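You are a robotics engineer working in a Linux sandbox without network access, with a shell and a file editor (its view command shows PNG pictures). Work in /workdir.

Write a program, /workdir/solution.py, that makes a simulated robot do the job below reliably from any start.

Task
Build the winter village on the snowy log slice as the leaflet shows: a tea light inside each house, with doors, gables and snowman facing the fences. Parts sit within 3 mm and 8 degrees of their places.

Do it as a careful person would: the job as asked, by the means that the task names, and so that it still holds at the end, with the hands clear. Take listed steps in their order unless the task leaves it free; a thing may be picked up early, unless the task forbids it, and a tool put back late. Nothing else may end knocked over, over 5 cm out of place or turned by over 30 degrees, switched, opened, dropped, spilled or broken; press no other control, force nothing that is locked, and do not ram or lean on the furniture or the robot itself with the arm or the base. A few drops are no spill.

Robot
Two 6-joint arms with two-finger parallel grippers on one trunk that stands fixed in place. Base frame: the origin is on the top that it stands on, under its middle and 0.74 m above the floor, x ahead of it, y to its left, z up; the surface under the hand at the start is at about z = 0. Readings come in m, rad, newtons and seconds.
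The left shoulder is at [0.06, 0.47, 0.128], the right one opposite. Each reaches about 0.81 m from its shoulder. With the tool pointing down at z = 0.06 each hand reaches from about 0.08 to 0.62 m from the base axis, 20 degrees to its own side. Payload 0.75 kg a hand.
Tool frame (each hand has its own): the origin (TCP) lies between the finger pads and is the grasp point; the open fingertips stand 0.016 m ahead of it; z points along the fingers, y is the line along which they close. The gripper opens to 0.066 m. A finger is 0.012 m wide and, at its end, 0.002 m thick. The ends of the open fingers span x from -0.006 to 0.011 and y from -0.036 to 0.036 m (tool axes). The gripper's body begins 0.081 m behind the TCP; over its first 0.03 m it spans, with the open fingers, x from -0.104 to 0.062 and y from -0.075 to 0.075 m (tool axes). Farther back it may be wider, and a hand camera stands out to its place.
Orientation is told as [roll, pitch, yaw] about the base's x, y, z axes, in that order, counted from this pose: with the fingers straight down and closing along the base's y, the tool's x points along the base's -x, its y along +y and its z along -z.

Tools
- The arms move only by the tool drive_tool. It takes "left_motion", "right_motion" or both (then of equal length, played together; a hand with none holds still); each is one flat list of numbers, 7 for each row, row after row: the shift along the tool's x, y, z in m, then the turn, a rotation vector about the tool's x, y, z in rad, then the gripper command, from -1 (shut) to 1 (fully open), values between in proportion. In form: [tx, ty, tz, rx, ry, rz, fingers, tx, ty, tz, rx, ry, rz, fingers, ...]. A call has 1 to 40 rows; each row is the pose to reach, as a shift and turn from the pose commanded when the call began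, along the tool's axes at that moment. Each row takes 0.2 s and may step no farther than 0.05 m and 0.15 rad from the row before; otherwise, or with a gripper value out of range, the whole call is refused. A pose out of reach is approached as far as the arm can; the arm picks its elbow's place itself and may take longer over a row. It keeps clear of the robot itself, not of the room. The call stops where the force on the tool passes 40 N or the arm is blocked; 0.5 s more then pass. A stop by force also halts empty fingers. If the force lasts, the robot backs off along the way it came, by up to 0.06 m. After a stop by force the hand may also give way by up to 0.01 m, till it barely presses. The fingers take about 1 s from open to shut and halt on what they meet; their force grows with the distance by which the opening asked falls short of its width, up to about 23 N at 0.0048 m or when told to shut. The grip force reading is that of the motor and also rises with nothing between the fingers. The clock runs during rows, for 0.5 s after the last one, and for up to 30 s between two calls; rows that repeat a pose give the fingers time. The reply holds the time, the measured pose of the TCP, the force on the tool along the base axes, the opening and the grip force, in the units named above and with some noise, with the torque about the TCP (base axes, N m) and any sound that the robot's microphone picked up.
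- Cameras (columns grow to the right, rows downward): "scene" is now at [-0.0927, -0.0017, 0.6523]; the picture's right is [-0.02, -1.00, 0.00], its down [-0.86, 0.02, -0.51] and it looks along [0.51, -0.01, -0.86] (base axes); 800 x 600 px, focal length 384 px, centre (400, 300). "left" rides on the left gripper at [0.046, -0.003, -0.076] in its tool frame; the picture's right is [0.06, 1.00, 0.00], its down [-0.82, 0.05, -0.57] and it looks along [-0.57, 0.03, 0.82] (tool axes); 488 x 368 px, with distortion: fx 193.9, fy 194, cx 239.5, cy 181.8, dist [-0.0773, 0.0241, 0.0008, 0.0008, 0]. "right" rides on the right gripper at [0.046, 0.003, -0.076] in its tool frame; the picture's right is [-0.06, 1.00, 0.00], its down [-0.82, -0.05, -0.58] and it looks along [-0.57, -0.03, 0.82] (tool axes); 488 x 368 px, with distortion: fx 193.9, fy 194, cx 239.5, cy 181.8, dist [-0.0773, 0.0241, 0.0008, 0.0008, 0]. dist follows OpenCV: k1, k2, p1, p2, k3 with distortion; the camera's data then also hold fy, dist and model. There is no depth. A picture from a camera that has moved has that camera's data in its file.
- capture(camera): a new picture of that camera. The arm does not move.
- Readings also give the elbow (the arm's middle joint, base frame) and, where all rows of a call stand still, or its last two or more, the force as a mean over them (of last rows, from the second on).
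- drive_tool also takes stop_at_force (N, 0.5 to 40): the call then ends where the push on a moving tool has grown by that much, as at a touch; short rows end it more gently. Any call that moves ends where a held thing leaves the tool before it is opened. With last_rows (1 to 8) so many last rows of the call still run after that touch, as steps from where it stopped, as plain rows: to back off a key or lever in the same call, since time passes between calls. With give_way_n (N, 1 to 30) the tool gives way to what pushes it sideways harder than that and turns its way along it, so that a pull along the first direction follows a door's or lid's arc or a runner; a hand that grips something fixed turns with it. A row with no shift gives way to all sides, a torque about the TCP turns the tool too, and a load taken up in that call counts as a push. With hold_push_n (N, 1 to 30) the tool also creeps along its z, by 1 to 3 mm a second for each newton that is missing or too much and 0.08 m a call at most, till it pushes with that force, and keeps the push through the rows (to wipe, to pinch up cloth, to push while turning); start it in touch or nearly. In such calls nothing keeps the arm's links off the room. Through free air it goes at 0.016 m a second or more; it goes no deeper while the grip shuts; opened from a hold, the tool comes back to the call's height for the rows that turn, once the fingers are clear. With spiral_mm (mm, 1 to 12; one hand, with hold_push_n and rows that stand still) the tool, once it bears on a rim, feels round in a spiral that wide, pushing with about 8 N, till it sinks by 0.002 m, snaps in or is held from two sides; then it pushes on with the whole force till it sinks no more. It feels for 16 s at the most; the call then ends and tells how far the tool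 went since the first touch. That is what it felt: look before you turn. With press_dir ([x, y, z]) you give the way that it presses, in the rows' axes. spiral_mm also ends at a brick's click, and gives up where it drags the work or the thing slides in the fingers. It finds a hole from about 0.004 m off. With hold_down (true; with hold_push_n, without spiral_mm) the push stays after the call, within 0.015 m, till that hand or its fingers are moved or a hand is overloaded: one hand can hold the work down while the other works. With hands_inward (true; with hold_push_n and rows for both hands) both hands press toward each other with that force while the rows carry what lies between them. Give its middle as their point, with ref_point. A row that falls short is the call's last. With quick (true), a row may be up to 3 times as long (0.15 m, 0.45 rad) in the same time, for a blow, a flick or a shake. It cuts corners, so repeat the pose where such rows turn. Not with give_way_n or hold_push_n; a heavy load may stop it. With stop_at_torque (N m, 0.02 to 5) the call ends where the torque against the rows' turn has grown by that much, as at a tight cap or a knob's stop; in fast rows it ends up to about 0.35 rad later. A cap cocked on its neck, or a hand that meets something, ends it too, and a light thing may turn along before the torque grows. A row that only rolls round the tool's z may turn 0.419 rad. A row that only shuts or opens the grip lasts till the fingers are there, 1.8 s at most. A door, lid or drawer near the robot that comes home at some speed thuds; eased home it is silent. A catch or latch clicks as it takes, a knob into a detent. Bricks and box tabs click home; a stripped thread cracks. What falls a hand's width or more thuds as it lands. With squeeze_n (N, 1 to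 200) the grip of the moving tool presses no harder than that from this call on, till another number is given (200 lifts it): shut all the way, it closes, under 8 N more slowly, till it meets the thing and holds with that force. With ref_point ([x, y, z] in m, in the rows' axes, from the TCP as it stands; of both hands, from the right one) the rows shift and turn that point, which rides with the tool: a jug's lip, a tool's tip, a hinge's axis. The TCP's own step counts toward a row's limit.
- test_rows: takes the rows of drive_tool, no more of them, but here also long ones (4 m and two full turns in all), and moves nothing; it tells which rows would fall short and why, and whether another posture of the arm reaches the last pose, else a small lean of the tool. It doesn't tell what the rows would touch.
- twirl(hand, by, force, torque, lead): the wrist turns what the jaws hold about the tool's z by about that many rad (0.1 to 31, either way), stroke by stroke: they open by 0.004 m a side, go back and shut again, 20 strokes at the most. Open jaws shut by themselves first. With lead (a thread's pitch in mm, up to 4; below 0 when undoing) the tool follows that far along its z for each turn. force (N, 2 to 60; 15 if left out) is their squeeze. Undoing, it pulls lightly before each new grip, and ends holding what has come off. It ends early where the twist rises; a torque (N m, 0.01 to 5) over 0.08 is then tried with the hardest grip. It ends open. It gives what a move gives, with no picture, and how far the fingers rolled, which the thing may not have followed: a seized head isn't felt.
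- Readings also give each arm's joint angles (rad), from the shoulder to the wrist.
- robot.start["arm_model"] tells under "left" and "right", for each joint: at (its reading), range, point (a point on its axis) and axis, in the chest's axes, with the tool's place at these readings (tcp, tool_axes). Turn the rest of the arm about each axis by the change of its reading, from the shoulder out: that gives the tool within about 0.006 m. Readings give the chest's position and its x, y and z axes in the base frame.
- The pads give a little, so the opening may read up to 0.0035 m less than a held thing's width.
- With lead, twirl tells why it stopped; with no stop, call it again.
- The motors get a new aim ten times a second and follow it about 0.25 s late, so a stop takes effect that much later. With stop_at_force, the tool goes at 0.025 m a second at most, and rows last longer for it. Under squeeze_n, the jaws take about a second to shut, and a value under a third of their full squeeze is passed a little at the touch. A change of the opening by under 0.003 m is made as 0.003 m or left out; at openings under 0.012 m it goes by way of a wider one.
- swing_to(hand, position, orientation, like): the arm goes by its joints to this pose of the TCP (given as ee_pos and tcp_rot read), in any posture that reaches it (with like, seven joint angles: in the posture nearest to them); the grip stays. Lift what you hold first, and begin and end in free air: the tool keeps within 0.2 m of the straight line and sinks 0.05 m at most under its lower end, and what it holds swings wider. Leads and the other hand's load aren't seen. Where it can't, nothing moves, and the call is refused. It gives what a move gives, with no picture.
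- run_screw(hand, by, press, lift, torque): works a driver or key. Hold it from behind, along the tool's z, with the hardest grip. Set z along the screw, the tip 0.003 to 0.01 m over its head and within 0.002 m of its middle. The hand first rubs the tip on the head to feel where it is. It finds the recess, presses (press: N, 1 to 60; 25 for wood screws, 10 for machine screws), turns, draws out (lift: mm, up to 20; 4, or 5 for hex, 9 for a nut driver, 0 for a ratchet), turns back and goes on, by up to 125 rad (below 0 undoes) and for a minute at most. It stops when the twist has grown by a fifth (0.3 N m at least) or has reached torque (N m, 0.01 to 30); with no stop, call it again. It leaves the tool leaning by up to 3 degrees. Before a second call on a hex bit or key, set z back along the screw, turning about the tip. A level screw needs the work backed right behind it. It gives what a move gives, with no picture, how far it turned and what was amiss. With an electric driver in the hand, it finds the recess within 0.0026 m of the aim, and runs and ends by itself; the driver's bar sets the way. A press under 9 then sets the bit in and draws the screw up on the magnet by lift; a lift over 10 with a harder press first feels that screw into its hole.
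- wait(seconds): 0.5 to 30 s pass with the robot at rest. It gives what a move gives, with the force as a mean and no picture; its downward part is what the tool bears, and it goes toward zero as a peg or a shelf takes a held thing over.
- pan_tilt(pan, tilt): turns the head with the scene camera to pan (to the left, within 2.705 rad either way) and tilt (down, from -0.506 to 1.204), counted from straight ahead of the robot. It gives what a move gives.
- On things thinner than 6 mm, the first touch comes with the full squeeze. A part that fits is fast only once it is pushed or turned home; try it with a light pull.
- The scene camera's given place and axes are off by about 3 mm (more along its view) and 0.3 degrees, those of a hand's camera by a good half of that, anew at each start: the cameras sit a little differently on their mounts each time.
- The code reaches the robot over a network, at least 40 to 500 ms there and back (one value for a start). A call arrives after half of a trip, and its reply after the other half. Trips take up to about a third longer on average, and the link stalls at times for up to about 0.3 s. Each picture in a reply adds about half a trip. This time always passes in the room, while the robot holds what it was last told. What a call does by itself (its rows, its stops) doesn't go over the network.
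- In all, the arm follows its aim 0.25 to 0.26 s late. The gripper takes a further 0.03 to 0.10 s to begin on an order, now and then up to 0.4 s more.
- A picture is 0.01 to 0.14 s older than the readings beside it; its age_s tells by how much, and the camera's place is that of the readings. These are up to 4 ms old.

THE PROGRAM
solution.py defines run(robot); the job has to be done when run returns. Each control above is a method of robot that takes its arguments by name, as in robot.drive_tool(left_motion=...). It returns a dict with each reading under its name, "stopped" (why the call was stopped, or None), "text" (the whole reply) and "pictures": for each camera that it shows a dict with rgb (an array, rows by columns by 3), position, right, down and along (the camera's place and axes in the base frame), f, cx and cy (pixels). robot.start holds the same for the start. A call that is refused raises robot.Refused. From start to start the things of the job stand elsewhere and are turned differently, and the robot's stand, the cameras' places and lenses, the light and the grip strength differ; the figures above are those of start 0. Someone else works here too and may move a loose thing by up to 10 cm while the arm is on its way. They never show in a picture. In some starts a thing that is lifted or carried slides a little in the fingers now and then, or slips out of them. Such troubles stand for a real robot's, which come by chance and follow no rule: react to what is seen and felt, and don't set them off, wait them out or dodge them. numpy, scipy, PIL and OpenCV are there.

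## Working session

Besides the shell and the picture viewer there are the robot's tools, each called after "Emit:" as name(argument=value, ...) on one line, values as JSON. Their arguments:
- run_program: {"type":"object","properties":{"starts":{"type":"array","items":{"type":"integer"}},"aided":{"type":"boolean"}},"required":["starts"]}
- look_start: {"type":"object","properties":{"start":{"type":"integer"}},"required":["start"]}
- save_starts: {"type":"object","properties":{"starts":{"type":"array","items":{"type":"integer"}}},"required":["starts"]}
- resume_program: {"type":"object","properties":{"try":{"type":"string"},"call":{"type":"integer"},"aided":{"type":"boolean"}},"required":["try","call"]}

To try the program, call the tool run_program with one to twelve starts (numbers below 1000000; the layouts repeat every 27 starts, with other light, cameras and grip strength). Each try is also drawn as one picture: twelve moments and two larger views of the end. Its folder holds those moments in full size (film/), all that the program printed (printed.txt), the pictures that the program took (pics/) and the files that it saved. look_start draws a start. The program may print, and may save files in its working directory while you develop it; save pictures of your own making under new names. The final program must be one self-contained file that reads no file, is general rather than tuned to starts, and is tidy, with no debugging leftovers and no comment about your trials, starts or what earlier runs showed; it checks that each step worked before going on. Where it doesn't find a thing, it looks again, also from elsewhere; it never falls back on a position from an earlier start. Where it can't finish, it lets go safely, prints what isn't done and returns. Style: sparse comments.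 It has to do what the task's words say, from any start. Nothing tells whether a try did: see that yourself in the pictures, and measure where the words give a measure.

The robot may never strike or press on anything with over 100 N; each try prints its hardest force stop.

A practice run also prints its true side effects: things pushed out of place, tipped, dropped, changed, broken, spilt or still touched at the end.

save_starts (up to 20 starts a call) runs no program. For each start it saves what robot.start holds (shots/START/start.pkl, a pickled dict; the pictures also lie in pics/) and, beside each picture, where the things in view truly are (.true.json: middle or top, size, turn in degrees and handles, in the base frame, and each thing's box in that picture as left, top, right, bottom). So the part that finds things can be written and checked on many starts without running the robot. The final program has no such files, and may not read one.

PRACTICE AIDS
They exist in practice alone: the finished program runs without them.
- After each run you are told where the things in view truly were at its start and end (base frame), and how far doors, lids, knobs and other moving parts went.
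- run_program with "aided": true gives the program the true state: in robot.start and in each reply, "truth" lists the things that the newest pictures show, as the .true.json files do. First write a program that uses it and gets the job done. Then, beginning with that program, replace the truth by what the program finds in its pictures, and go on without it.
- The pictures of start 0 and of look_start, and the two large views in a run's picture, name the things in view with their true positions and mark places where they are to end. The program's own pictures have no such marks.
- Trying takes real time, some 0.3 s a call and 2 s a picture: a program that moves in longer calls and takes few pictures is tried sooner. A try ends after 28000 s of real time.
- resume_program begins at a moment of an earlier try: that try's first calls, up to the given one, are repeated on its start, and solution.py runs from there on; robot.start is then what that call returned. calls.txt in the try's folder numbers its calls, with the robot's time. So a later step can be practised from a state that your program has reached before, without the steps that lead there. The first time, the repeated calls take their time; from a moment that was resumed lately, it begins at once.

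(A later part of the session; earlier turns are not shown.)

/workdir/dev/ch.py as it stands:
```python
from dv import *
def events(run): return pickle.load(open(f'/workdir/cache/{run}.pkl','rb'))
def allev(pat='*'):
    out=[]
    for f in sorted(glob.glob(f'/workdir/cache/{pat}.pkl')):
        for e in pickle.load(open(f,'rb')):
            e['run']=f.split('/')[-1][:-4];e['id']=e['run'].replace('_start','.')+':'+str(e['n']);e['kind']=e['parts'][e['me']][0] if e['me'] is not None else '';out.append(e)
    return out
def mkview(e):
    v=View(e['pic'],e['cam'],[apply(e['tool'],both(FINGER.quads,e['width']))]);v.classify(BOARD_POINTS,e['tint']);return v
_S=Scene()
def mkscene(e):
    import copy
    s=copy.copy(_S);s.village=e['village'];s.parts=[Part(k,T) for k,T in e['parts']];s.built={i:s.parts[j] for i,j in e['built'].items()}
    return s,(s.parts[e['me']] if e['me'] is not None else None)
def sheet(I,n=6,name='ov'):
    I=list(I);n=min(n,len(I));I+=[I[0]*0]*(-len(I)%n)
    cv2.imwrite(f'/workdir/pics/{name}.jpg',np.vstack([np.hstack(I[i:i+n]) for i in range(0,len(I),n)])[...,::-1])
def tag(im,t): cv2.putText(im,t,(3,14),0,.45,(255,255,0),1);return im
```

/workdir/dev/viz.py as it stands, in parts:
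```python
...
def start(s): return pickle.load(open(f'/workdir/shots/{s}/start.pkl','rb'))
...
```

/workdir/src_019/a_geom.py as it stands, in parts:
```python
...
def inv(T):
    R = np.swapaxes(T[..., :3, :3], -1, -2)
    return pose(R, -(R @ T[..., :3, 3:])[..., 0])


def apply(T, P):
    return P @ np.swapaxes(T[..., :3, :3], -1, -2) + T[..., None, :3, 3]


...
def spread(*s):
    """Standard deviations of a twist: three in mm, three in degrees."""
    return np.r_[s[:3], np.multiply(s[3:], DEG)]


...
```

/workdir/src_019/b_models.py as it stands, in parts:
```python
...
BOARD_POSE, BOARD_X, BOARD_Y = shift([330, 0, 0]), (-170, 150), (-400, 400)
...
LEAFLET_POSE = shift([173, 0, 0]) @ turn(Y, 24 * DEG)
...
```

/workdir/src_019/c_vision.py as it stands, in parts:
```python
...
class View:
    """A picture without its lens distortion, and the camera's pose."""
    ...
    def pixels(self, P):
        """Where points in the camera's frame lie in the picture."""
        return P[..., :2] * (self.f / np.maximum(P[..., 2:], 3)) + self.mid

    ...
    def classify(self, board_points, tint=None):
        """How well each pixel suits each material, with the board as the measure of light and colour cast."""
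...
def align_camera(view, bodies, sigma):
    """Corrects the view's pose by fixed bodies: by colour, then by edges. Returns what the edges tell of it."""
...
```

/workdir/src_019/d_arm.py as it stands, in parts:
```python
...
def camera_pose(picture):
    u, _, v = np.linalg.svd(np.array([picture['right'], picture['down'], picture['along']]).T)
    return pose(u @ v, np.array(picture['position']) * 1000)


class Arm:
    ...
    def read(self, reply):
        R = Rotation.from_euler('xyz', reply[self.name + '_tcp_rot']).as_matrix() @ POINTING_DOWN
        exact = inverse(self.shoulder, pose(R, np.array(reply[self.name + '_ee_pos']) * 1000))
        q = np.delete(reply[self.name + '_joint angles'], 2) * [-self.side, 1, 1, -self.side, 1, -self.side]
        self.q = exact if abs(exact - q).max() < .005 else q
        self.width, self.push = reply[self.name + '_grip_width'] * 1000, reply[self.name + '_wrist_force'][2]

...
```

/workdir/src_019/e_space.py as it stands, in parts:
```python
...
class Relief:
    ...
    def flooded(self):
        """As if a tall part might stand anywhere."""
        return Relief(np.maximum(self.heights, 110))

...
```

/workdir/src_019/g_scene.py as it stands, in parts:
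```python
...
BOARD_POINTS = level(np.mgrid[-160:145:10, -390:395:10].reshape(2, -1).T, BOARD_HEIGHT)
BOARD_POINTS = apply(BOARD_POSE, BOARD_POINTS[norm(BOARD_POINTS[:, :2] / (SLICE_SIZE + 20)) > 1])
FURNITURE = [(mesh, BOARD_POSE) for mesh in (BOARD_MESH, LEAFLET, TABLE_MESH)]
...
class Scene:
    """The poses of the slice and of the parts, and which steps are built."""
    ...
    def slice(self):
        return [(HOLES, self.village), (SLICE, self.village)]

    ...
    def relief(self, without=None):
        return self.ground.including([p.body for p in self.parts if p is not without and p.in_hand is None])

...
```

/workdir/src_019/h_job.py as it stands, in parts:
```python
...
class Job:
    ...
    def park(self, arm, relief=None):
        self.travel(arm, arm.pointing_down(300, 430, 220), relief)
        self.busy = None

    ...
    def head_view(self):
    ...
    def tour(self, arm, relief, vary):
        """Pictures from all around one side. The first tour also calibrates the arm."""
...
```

View /workdir/pics/ov.jpg

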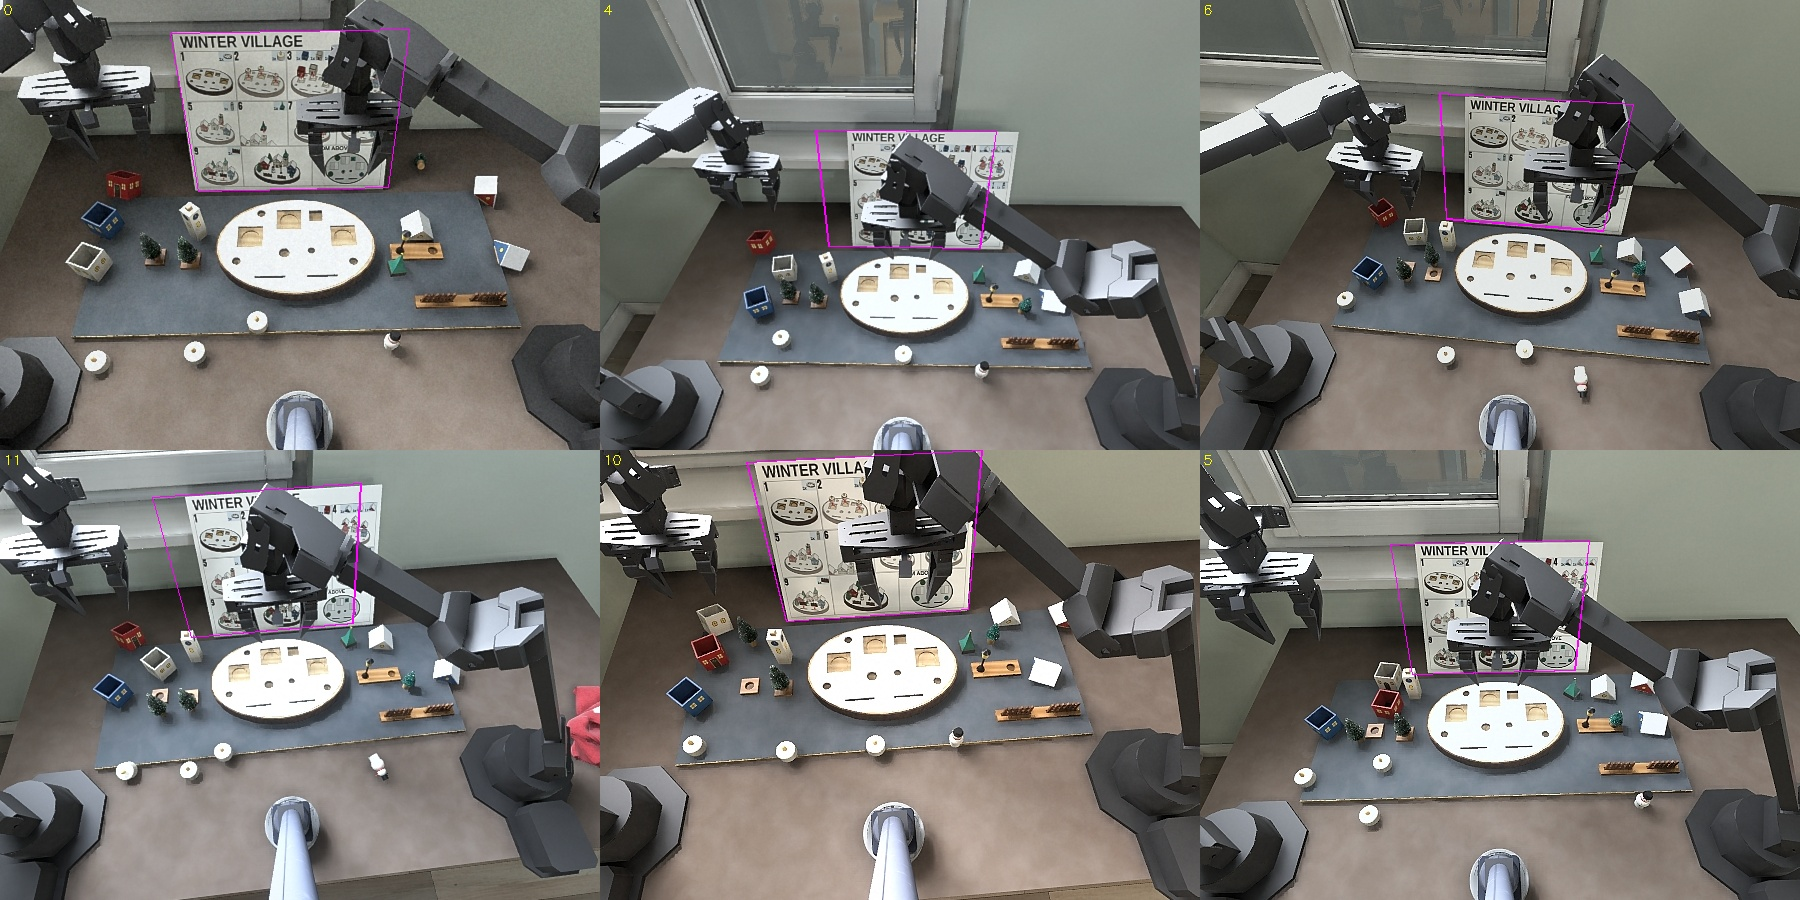

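```bash
cd /workdir && cat > dev/x6.py <<'E'

_LIMIT=1500
def _main(robot):
    j=Job(robot)
    for arm in j.arms: j.park(arm)
    j.head_view()
    high=j.scene.relief().flooded()
    for arm in j.arms:
        arm.tint=np.ones(3)/3**.5
        j.tour(arm,high,0);j.park(arm,high)
E
python - <<'E'
import re
s=open('/workdir/src/b_models.py').read()
print(s.count('(10, 211, 154)'))
E
pkill -f cache.py; sleep 1; pkill -f cache.py; cat build.py; cat dev/dry.py | head -30; ps aux | grep cache | head
```

```text
1
import sys, glob, re
src=''.join(open(f).read() for f in sorted(glob.glob('/workdir/src/[a-z]_*.py'))).rstrip()+'\n'
open('/workdir/dev/lib.py','w').write(src+'\ndef note(*a): print(*a)\n')
mode=sys.argv[1] if len(sys.argv)>1 else ''
if mode=='final':
    src=re.sub(r'(?m)^ *note\(.*\n','',src);open('/workdir/solution.py','w').write(src)
elif mode:
    open('/workdir/solution.py','w').write(src+open('/workdir/dev/rec.py').read()+(open(f'/workdir/dev/{mode}.py').read() if mode!='dev' else ''))
print(src.count('\n'),'lines')
import sys,os,pickle
os.makedirs('/tmp/dry',exist_ok=True);os.chdir('/tmp/dry');sys.path.insert(0,'/workdir')
import solution
class R:
    class Refused(Exception): pass
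    start=pickle.load(open('/workdir/runs/015_start1/rec.pkl','rb'))[2]
    def __getattr__(s,n): return lambda **k: {**s.start,'pictures':s.start['pictures'] if n=='capture' else {},'text':''}
solution.run(R())
root        54  0.0  0.0      0     0 ?        I<   Jan03   0:00 [kworker/R-xfs_mru_cache]
agent     4331  0.0  0.0   4320  2648 ?        S    07:18   0:00 grep cache
```

```bash
cd /workdir && for i in 1 2 3 4 5 6; do pkill -f cache.py; sleep .7; done; sed -i 's/^_LIMIT=1500/_LIMIT=1500\nOVERHANGS=((OVERHANGS[0][0],(10,290,154)),OVERHANGS[1])/' dev/x6.py && python build.py x6 && timeout 100 python dev/dry.py; ps aux | grep cache.py | wc -l
```

```text
1815 lines
END calls 38 wall 1 in calls 0

1
```

Emit:
run_program(starts=[54,55,56,57,58,59,60,61,62])

```text
start 54: the program ran to its end; ended at 81 s after 37 calls; force stops 0; side effects: none; picture: runs/020_start54/film.png
truly, at the start (base frame, m): snowy log slice middle [0.33, 0.0, 0.027], turned -90.0 degrees; battery tea light middle [0.114, 0.342, 0.018], turned 78.0 degrees; red cottage middle [0.498, 0.367, 0.032], turned -108.0 degrees; red gabled roof middle [0.469, -0.42, 0.026], turned 72.0 degrees; battery tea light middle [0.175, 0.07, 0.03], turned -87.0 degrees; white chapel middle [0.3, 0.389, 0.035], turned 158.0 degrees; white gabled roof middle [0.371, -0.247, 0.032], turned -90.0 degrees; battery tea light middle [0.126, 0.177, 0.018], turned -27.0 degrees; blue cottage middle [0.398, 0.387, 0.035], turned 152.0 degrees; blue gabled roof middle [0.306, -0.42, 0.026], turned 176.0 degrees; clock tower middle [0.375, 0.197, 0.058], turned 139.0 degrees; tower spire middle [0.282, -0.193, 0.041], turned -84.0 degrees; green village fir middle [0.32, 0.275, 0.055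], turned -90.0 degrees; green village fir middle [0.31, 0.205, 0.055], turned -90.0 degrees; teal village fir middle [0.577, -0.294, 0.012], turned 84.0 degrees; picket fence middle [0.21, -0.255, 0.029], turned -90.0 degrees
truly, at the end (base frame, m): snowy log slice middle [0.33, 0.0, 0.027], turned -90.0 degrees; battery tea light middle [0.114, 0.342, 0.018], turned 78.0 degrees; red cottage middle [0.498, 0.367, 0.032], turned -108.0 degrees; red gabled roof middle [0.469, -0.42, 0.026], turned 72.0 degrees; battery tea light middle [0.175, 0.07, 0.03], turned -87.0 degrees; white chapel middle [0.3, 0.389, 0.035], turned 158.0 degrees; white gabled roof middle [0.371, -0.247, 0.032], turned -90.0 degrees; battery tea light middle [0.126, 0.177, 0.018], turned -27.0 degrees; blue cottage middle [0.398, 0.387, 0.035], turned 152.0 degrees; blue gabled roof middle [0.306, -0.42, 0.026], turned 176.0 degrees; clock tower middle [0.375, 0.197, 0.058], turned 139.0 degrees; tower spire middle [0.282, -0.193, 0.041], turned -84.0 degrees; green village fir middle [0.32, 0.275, 0.055], turned -90.0 degrees; green village fir middle [0.31, 0.205, 0.055], turned -90.0 degrees; teal village fir middle [0.577, -0.294, 0.012], turned 84.0 degrees; picket fence middle [0.21, -0.255, 0.029], turned -90.0 degrees
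END calls 38 wall 57 in calls 55

start 55: the program ran to its end; ended at 78 s after 37 calls; force stops 0; side effects: none; picture: runs/020_start55/film.png
truly, at the start (base frame, m): snowy log slice middle [0.329, 0.002, 0.027], turned -90.0 degrees; battery tea light middle [0.132, 0.323, 0.018], turned -25.0 degrees; red cottage middle [0.396, 0.389, 0.035], turned 77.0 degrees; red gabled roof middle [0.39, -0.364, 0.032], turned 159.0 degrees; battery tea light middle [0.115, 0.244, 0.018], turned -9.0 degrees; white chapel middle [0.392, 0.299, 0.035], turned 14.0 degrees; white gabled roof middle [0.419, -0.263, 0.032], turned -100.0 degrees; battery tea light middle [0.237, 0.293, 0.03], turned 27.0 degrees; blue cottage middle [0.272, 0.362, 0.035], turned 131.0 degrees; blue gabled roof middle [0.304, -0.392, 0.032], turned 174.0 degrees; clock tower middle [0.423, 0.197, 0.058], turned -90.0 degrees; tower spire middle [0.362, -0.192, 0.041], turned -165.0 degrees; green village fir middle [0.475, 0.385, 0.055], turned -138.0 degrees; green village fir middle [0.308, 0.207, 0.055], turned -90.0 degrees; teal village fir middle [0.28, -0.285, 0.043], turned 17.0 degrees; picket fence middle [0.209, -0.253, 0.029], turned -90.0 degrees
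truly, at the end (base frame, m): snowy log slice middle [0.329, 0.002, 0.027], turned -90.0 degrees; battery tea light middle [0.132, 0.323, 0.018], turned -25.0 degrees; red cottage middle [0.396, 0.389, 0.035], turned 77.0 degrees; red gabled roof middle [0.39, -0.364, 0.032], turned 159.0 degrees; battery tea light middle [0.115, 0.244, 0.018], turned -9.0 degrees; white chapel middle [0.392, 0.299, 0.035], turned 14.0 degrees; white gabled roof middle [0.419, -0.263, 0.032], turned -100.0 degrees; battery tea light middle [0.237, 0.293, 0.03], turned 27.0 degrees; blue cottage middle [0.272, 0.362, 0.035], turned 131.0 degrees; blue gabled roof middle [0.304, -0.392, 0.032], turned 174.0 degrees; clock tower middle [0.423, 0.197, 0.058], turned -90.0 degrees; tower spire middle [0.362, -0.192, 0.041], turned -165.0 degrees; green village fir middle [0.475, 0.385, 0.055], turned -138.0 degrees; green village fir middle [0.308, 0.207, 0.055], turned -90.0 degrees; teal village fir middle [0.28, -0.285, 0.043], turned 17.0 degrees; picket fence middle [0.209, -0.253, 0.029], turned -90.0 degrees
END calls 38 wall 55 in calls 53

start 56: the program ran to its end; ended at 86 s after 37 calls; force stops 0; side effects: none; picture: runs/020_start56/film.png
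truly, at the start (base frame, m): snowy log slice middle [0.33, 0.0, 0.027], turned -90.0 degrees; battery tea light middle [0.169, 0.302, 0.03], turned -168.0 degrees; red cottage middle [0.449, 0.378, 0.035], turned 17.0 degrees; red gabled roof middle [0.467, -0.381, 0.032], turned -104.0 degrees; battery tea light middle [0.184, 0.049, 0.03], turned -108.0 degrees; white chapel middle [0.475, 0.261, 0.035], turned 127.0 degrees; white gabled roof middle [0.42, -0.265, 0.032], turned -100.0 degrees; battery tea light middle [0.188, -0.045, 0.03], turned 10.0 degrees; blue cottage middle [0.351, 0.347, 0.035], turned -30.0 degrees; blue gabled roof middle [0.307, -0.415, 0.028], turned 131.0 degrees; clock tower middle [0.425, 0.195, 0.058], turned -90.0 degrees; tower spire middle [0.43, -0.185, 0.041], turned -70.0 degrees; green village fir middle [0.291, 0.268, 0.055], turned -165.0 degrees; green village fir middle [0.269, 0.189, 0.055], turned 85.0 degrees; teal village fir middle [0.383, -0.336, 0.043], turned 5.0 degrees; picket fence middle [0.21, -0.255, 0.029], turned -90.0 degrees
truly, at the end (base frame, m): snowy log slice middle [0.33, 0.0, 0.027], turned -90.0 degrees; battery tea light middle [0.169, 0.302, 0.03], turned -168.0 degrees; red cottage middle [0.449, 0.378, 0.035], turned 17.0 degrees; red gabled roof middle [0.467, -0.381, 0.032], turned -104.0 degrees; battery tea light middle [0.184, 0.049, 0.03], turned -108.0 degrees; white chapel middle [0.475, 0.261, 0.035], turned 127.0 degrees; white gabled roof middle [0.42, -0.265, 0.032], turned -100.0 degrees; battery tea light middle [0.188, -0.045, 0.03], turned 10.0 degrees; blue cottage middle [0.351, 0.347, 0.035], turned -30.0 degrees; blue gabled roof middle [0.307, -0.415, 0.028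], turned 131.0 degrees; clock tower middle [0.425, 0.195, 0.058], turned -90.0 degrees; tower spire middle [0.43, -0.185, 0.041], turned -70.0 degrees; green village fir middle [0.291, 0.268, 0.055], turned -165.0 degrees; green village fir middle [0.269, 0.189, 0.055], turned 85.0 degrees; teal village fir middle [0.383, -0.336, 0.043], turned 5.0 degrees; picket fence middle [0.21, -0.255, 0.029], turned -90.0 degrees
END calls 38 wall 59 in calls 57

start 57: the program ran to its end; ended at 83 s after 37 calls; force stops 0; side effects: none; picture: runs/020_start57/film.png
truly, at the start (base frame, m): snowy log slice middle [0.33, 0.0, 0.027], turned -90.0 degrees; battery tea light middle [0.199, 0.419, 0.018], turned 119.0 degrees; red cottage middle [0.458, 0.354, 0.035], turned -24.0 degrees; red gabled roof middle [0.451, -0.353, 0.032], turned -91.0 degrees; battery tea light middle [0.14, 0.275, 0.018], turned 149.0 degrees; white chapel middle [0.42, 0.272, 0.035], turned -170.0 degrees; white gabled roof middle [0.42, -0.265, 0.032], turned -100.0 degrees; battery tea light middle [0.127, 0.173, 0.018], turned -149.0 degrees; blue cottage middle [0.286, 0.344, 0.035], turned 105.0 degrees; blue gabled roof middle [0.348, -0.331, 0.032], turned 88.0 degrees; clock tower middle [0.446, 0.182, 0.058], turned 168.0 degrees; tower spire middle [0.449, -0.192, 0.041], turned -86.0 degrees; green village fir middle [0.278, 0.27, 0.055], turned -67.0 degrees; green village fir middle [0.348, 0.2, 0.055], turned -105.0 degrees; teal village fir middle [0.32, -0.27, 0.043], turned -90.0 degrees; picket fence middle [0.21, -0.255, 0.029], turned -90.0 degrees
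truly, at the end (base frame, m): snowy log slice middle [0.33, 0.0, 0.027], turned -90.0 degrees; battery tea light middle [0.199, 0.419, 0.018], turned 119.0 degrees; red cottage middle [0.458, 0.354, 0.035], turned -24.0 degrees; red gabled roof middle [0.451, -0.353, 0.032], turned -91.0 degrees; battery tea light middle [0.14, 0.275, 0.018], turned 149.0 degrees; white chapel middle [0.42, 0.272, 0.035], turned -170.0 degrees; white gabled roof middle [0.42, -0.265, 0.032], turned -100.0 degrees; battery tea light middle [0.127, 0.173, 0.018], turned -149.0 degrees; blue cottage middle [0.286, 0.344, 0.035], turned 105.0 degrees; blue gabled roof middle [0.348, -0.331, 0.032], turned 88.0 degrees; clock tower middle [0.446, 0.182, 0.058], turned 168.0 degrees; tower spire middle [0.449, -0.192, 0.041], turned -86.0 degrees; green village fir middle [0.278, 0.27, 0.055], turned -67.0 degrees; green village fir middle [0.348, 0.2, 0.055], turned -105.0 degrees; teal village fir middle [0.32, -0.27, 0.043], turned -90.0 degrees; picket fence middle [0.21, -0.255, 0.029], turned -90.0 degrees
END calls 38 wall 57 in calls 56

start 58: the program ran to its end; ended at 81 s after 37 calls; force stops 0; side effects: none; picture: runs/020_start58/film.png
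truly, at the start (base frame, m): snowy log slice middle [0.33, 0.0, 0.027], turned -90.0 degrees; battery tea light middle [0.131, 0.297, 0.018], turned 23.0 degrees; red cottage middle [0.489, 0.393, 0.031], turned 85.0 degrees; red gabled roof middle [0.44, -0.418, 0.026], turned -97.0 degrees; battery tea light middle [0.209, 0.269, 0.03], turned -179.0 degrees; white chapel middle [0.395, 0.304, 0.035], turned 101.0 degrees; white gabled roof middle [0.404, -0.316, 0.032], turned -114.0 degrees; battery tea light middle [0.177, 0.0, 0.03], turned -18.0 degrees; blue cottage middle [0.295, 0.34, 0.035], turned -154.0 degrees; blue gabled roof middle [0.32, -0.355, 0.032], turned -10.0 degrees; clock tower middle [0.385, 0.187, 0.058], turned -61.0 degrees; tower spire middle [0.386, -0.19, 0.041], turned -94.0 degrees; green village fir middle [0.32, 0.275, 0.055], turned -90.0 degrees; green village fir middle [0.31, 0.205, 0.055], turned -90.0 degrees; teal village fir middle [0.293, -0.28, 0.043], turned -31.0 degrees; picket fence middle [0.21, -0.255, 0.029], turned -90.0 degrees
truly, at the end (base frame, m): snowy log slice middle [0.33, 0.0, 0.027], turned -90.0 degrees; battery tea light middle [0.131, 0.297, 0.018], turned 23.0 degrees; red cottage middle [0.489, 0.393, 0.031], turned 85.0 degrees; red gabled roof middle [0.44, -0.418, 0.026], turned -97.0 degrees; battery tea light middle [0.209, 0.269, 0.03], turned -179.0 degrees; white chapel middle [0.395, 0.304, 0.035], turned 101.0 degrees; white gabled roof middle [0.404, -0.316, 0.032], turned -114.0 degrees; battery tea light middle [0.177, 0.0, 0.03], turned -18.0 degrees; blue cottage middle [0.295, 0.34, 0.035], turned -154.0 degrees; blue gabled roof middle [0.32, -0.355, 0.032], turned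 -10.0 degrees; clock tower middle [0.385, 0.187, 0.058], turned -61.0 degrees; tower spire middle [0.386, -0.19, 0.041], turned -94.0 degrees; green village fir middle [0.32, 0.275, 0.055], turned -90.0 degrees; green village fir middle [0.31, 0.205, 0.055], turned -90.0 degrees; teal village fir middle [0.293, -0.28, 0.043], turned -31.0 degrees; picket fence middle [0.21, -0.255, 0.029], turned -90.0 degrees
END calls 38 wall 57 in calls 55

start 59: the program ran to its end; ended at 90 s after 37 calls; force stops 0; side effects: none; picture: runs/020_start59/film.png
truly, at the start (base frame, m): snowy log slice middle [0.33, 0.0, 0.027], turned -90.0 degrees; battery tea light middle [0.206, 0.396, 0.03], turned 132.0 degrees; red cottage middle [0.38, 0.25, 0.035], turned 167.0 degrees; red gabled roof middle [0.44, -0.371, 0.032], turned 68.0 degrees; battery tea light middle [0.235, 0.242, 0.03], turned -92.0 degrees; white chapel middle [0.468, 0.261, 0.035], turned -99.0 degrees; white gabled roof middle [0.42, -0.265, 0.032], turned -100.0 degrees; battery tea light middle [0.127, 0.252, 0.018], turned 149.0 degrees; blue cottage middle [0.333, 0.384, 0.035], turned 54.0 degrees; blue gabled roof middle [0.32, -0.355, 0.032], turned -10.0 degrees; clock tower middle [0.425, 0.195, 0.058], turned -90.0 degrees; tower spire middle [0.418, -0.188, 0.041], turned -130.0 degrees; green village fir middle [0.3, 0.305, 0.055], turned 153.0 degrees; green village fir middle [0.31, 0.205, 0.055], turned -90.0 degrees; teal village fir middle [0.32, -0.27, 0.043], turned -90.0 degrees; picket fence middle [0.21, -0.255, 0.029], turned -90.0 degrees
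truly, at the end (base frame, m): snowy log slice middle [0.33, 0.0, 0.027], turned -90.0 degrees; battery tea light middle [0.206, 0.396, 0.03], turned 132.0 degrees; red cottage middle [0.38, 0.25, 0.035], turned 167.0 degrees; red gabled roof middle [0.44, -0.371, 0.032], turned 68.0 degrees; battery tea light middle [0.235, 0.242, 0.03], turned -92.0 degrees; white chapel middle [0.468, 0.261, 0.035], turned -99.0 degrees; white gabled roof middle [0.42, -0.265, 0.032], turned -100.0 degrees; battery tea light middle [0.127, 0.252, 0.018], turned 149.0 degrees; blue cottage middle [0.333, 0.384, 0.035], turned 54.0 degrees; blue gabled roof middle [0.32, -0.355, 0.032], turned -10.0 degrees; clock tower middle [0.425, 0.195, 0.058], turned -90.0 degrees; tower spire middle [0.418, -0.188, 0.041], turned -130.0 degrees; green village fir middle [0.3, 0.305, 0.055], turned 153.0 degrees; green village fir middle [0.31, 0.205, 0.055], turned -90.0 degrees; teal village fir middle [0.32, -0.27, 0.043], turned -90.0 degrees; picket fence middle [0.21, -0.255, 0.029], turned -90.0 degrees
END calls 38 wall 61 in calls 59

start 60: the program ran to its end; ended at 82 s after 37 calls; force stops 0; side effects: none; picture: runs/020_start60/film.png
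truly, at the start (base frame, m): snowy log slice middle [0.33, 0.0, 0.027], turned -90.0 degrees; battery tea light middle [0.218, 0.383, 0.03], turned 5.0 degrees; red cottage middle [0.475, 0.375, 0.035], turned 141.0 degrees; red gabled roof middle [0.406, -0.376, 0.032], turned -59.0 degrees; battery tea light middle [0.12, 0.137, 0.018], turned 115.0 degrees; white chapel middle [0.42, 0.272, 0.035], turned -170.0 degrees; white gabled roof middle [0.42, -0.265, 0.032], turned -100.0 degrees; battery tea light middle [0.145, -0.022, 0.024], turned -36.0 degrees; blue cottage middle [0.286, 0.346, 0.035], turned -113.0 degrees; blue gabled roof middle [0.289, -0.391, 0.032], turned -92.0 degrees; clock tower middle [0.398, 0.183, 0.058], turned 176.0 degrees; tower spire middle [0.396, -0.182, 0.041], turned 3.0 degrees; green village fir middle [0.293, 0.266, 0.055], turned -8.0 degrees; green village fir middle [0.342, 0.212, 0.055], turned -97.0 degrees; teal village fir middle [0.359, -0.274, 0.043], turned 0.0 degrees; picket fence middle [0.21, -0.255, 0.029], turned -90.0 degrees
truly, at the end (base frame, m): snowy log slice middle [0.33, 0.0, 0.027], turned -90.0 degrees; battery tea light middle [0.218, 0.383, 0.03], turned 5.0 degrees; red cottage middle [0.475, 0.375, 0.035], turned 141.0 degrees; red gabled roof middle [0.406, -0.376, 0.032], turned -59.0 degrees; battery tea light middle [0.12, 0.137, 0.018], turned 115.0 degrees; white chapel middle [0.42, 0.272, 0.035], turned -170.0 degrees; white gabled roof middle [0.42, -0.265, 0.032], turned -100.0 degrees; battery tea light middle [0.145, -0.022, 0.024], turned -36.0 degrees; blue cottage middle [0.286, 0.346, 0.035], turned -113.0 degrees; blue gabled roof middle [0.289, -0.391, 0.032],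 turned -92.0 degrees; clock tower middle [0.398, 0.183, 0.058], turned 176.0 degrees; tower spire middle [0.396, -0.182, 0.041], turned 3.0 degrees; green village fir middle [0.293, 0.266, 0.055], turned -8.0 degrees; green village fir middle [0.342, 0.212, 0.055], turned -97.0 degrees; teal village fir middle [0.359, -0.274, 0.043], turned 0.0 degrees; picket fence middle [0.21, -0.255, 0.029], turned -90.0 degrees
END calls 38 wall 57 in calls 56

start 61: the program ran to its end; ended at 93 s after 37 calls; force stops 0; side effects: none; picture: runs/020_start61/film.png
truly, at the start (base frame, m): snowy log slice middle [0.33, 0.0, 0.027], turned -90.0 degrees; battery tea light middle [0.146, 0.312, 0.024], turned 150.0 degrees; red cottage middle [0.473, 0.375, 0.035], turned -35.0 degrees; red gabled roof middle [0.463, -0.371, 0.032], turned -18.0 degrees; battery tea light middle [0.242, 0.381, 0.03], turned 160.0 degrees; white chapel middle [0.45, 0.253, 0.035], turned 111.0 degrees; white gabled roof middle [0.384, -0.42, 0.027], turned -155.0 degrees; battery tea light middle [0.18, 0.002, 0.03], turned -119.0 degrees; blue cottage middle [0.32, 0.355, 0.035], turned -82.0 degrees; blue gabled roof middle [0.289, -0.414, 0.027], turned -68.0 degrees; clock tower middle [0.425, 0.195, 0.058], turned -90.0 degrees; tower spire middle [0.365, -0.189, 0.041], turned -156.0 degrees; green village fir middle [0.271, 0.282, 0.055], turned -22.0 degrees; green village fir middle [0.36, 0.208, 0.055], turned -29.0 degrees; teal village fir middle [0.326, -0.304, 0.043], turned 71.0 degrees; picket fence middle [0.21, -0.255, 0.029], turned -90.0 degrees
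truly, at the end (base frame, m): snowy log slice middle [0.33, 0.0, 0.027], turned -90.0 degrees; battery tea light middle [0.146, 0.312, 0.024], turned 150.0 degrees; red cottage middle [0.473, 0.375, 0.035], turned -35.0 degrees; red gabled roof middle [0.463, -0.371, 0.032], turned -18.0 degrees; battery tea light middle [0.242, 0.381, 0.03], turned 160.0 degrees; white chapel middle [0.45, 0.253, 0.035], turned 111.0 degrees; white gabled roof middle [0.384, -0.42, 0.027], turned -155.0 degrees; battery tea light middle [0.18, 0.002, 0.03], turned -119.0 degrees; blue cottage middle [0.32, 0.355, 0.035], turned -82.0 degrees; blue gabled roof middle [0.289, -0.414, 0.027], turned -68.0 degrees; clock tower middle [0.425, 0.195, 0.058], turned -90.0 degrees; tower spire middle [0.365, -0.189, 0.041], turned -156.0 degrees; green village fir middle [0.271, 0.282, 0.055], turned -22.0 degrees; green village fir middle [0.36, 0.208, 0.055], turned -29.0 degrees; teal village fir middle [0.326, -0.304, 0.043], turned 71.0 degrees; picket fence middle [0.21, -0.255, 0.029], turned -90.0 degrees
END calls 38 wall 62 in calls 61

start 62: the program ran to its end; ended at 78 s after 37 calls; force stops 0; side effects: none; picture: runs/020_start62/film.png
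truly, at the start (base frame, m): snowy log slice middle [0.33, 0.0, 0.027], turned -90.0 degrees; battery tea light middle [0.188, 0.391, 0.03], turned 42.0 degrees; red cottage middle [0.495, 0.351, 0.032], turned 148.0 degrees; red gabled roof middle [0.464, -0.367, 0.032], turned 42.0 degrees; battery tea light middle [0.178, 0.279, 0.03], turned 169.0 degrees; white chapel middle [0.502, 0.25, 0.03], turned -169.0 degrees; white gabled roof middle [0.479, -0.264, 0.032], turned -144.0 degrees; battery tea light middle [0.264, 0.433, 0.017], turned 179.0 degrees; blue cottage middle [0.353, 0.357, 0.035], turned 77.0 degrees; blue gabled roof middle [0.274, -0.366, 0.032], turned 133.0 degrees; clock tower middle [0.425, 0.195, 0.058], turned -90.0 degrees; tower spire middle [0.397, -0.201, 0.041], turned -14.0 degrees; green village fir middle [0.289, 0.282, 0.055], turned -104.0 degrees; green village fir middle [0.36, 0.203, 0.055], turned 98.0 degrees; teal village fir middle [0.32, -0.27, 0.043], turned -90.0 degrees; picket fence middle [0.21, -0.255, 0.029], turned -90.0 degrees
truly, at the end (base frame, m): snowy log slice middle [0.33, 0.0, 0.027], turned -90.0 degrees; battery tea light middle [0.188, 0.391, 0.03], turned 42.0 degrees; red cottage middle [0.495, 0.351, 0.032], turned 148.0 degrees; red gabled roof middle [0.464, -0.367, 0.032], turned 42.0 degrees; battery tea light middle [0.178, 0.279, 0.03], turned 169.0 degrees; white chapel middle [0.502, 0.25, 0.03], turned -169.0 degrees; white gabled roof middle [0.479, -0.264, 0.032], turned -144.0 degrees; battery tea light middle [0.264, 0.433, 0.017], turned 179.0 degrees; blue cottage middle [0.353, 0.357, 0.035], turned 77.0 degrees; blue gabled roof middle [0.274, -0.366, 0.032], turned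 133.0 degrees; clock tower middle [0.425, 0.195, 0.058], turned -90.0 degrees; tower spire middle [0.397, -0.201, 0.041], turned -14.0 degrees; green village fir middle [0.289, 0.282, 0.055], turned -104.0 degrees; green village fir middle [0.36, 0.203, 0.055], turned 98.0 degrees; teal village fir middle [0.32, -0.27, 0.043], turned -90.0 degrees; picket fence middle [0.21, -0.255, 0.029], turned -90.0 degrees
END calls 38 wall 55 in calls 53
```

```bash
cd /workdir/dev && cat > /tmp/l1.py <<'E'
from ch import *
I=[]
for s in range(27):
    p=start(s)['pictures']['scene'];v=View(p,camera_pose(p));v.classify(BOARD_POINTS);sc=Scene()
    align_camera(v,sc.slice()+FURNITURE,spread(8,8,8,1,1,1))
    h,y=np.mgrid[330:-40:-2,340:-340:-2]
    P=apply(BOARD_POSE@LEAFLET_POSE,np.stack([0*y,y,h],-1).reshape(-1,3))
    uv=v.pixels(apply(inv(v.T),P)).reshape(*y.shape,2).astype(np.float32)
    im=cv2.remap(v.rgb,uv,None,cv2.INTER_LINEAR)
    cv2.rectangle(im,((340-211)//2,(330-304)//2),((340+211)//2,330//2),(255,0,255),1)
    I.append(tag(im,str(s)))
sheet(I,5)
E
./py /tmp/l1.py
```

```text
(no output)
```

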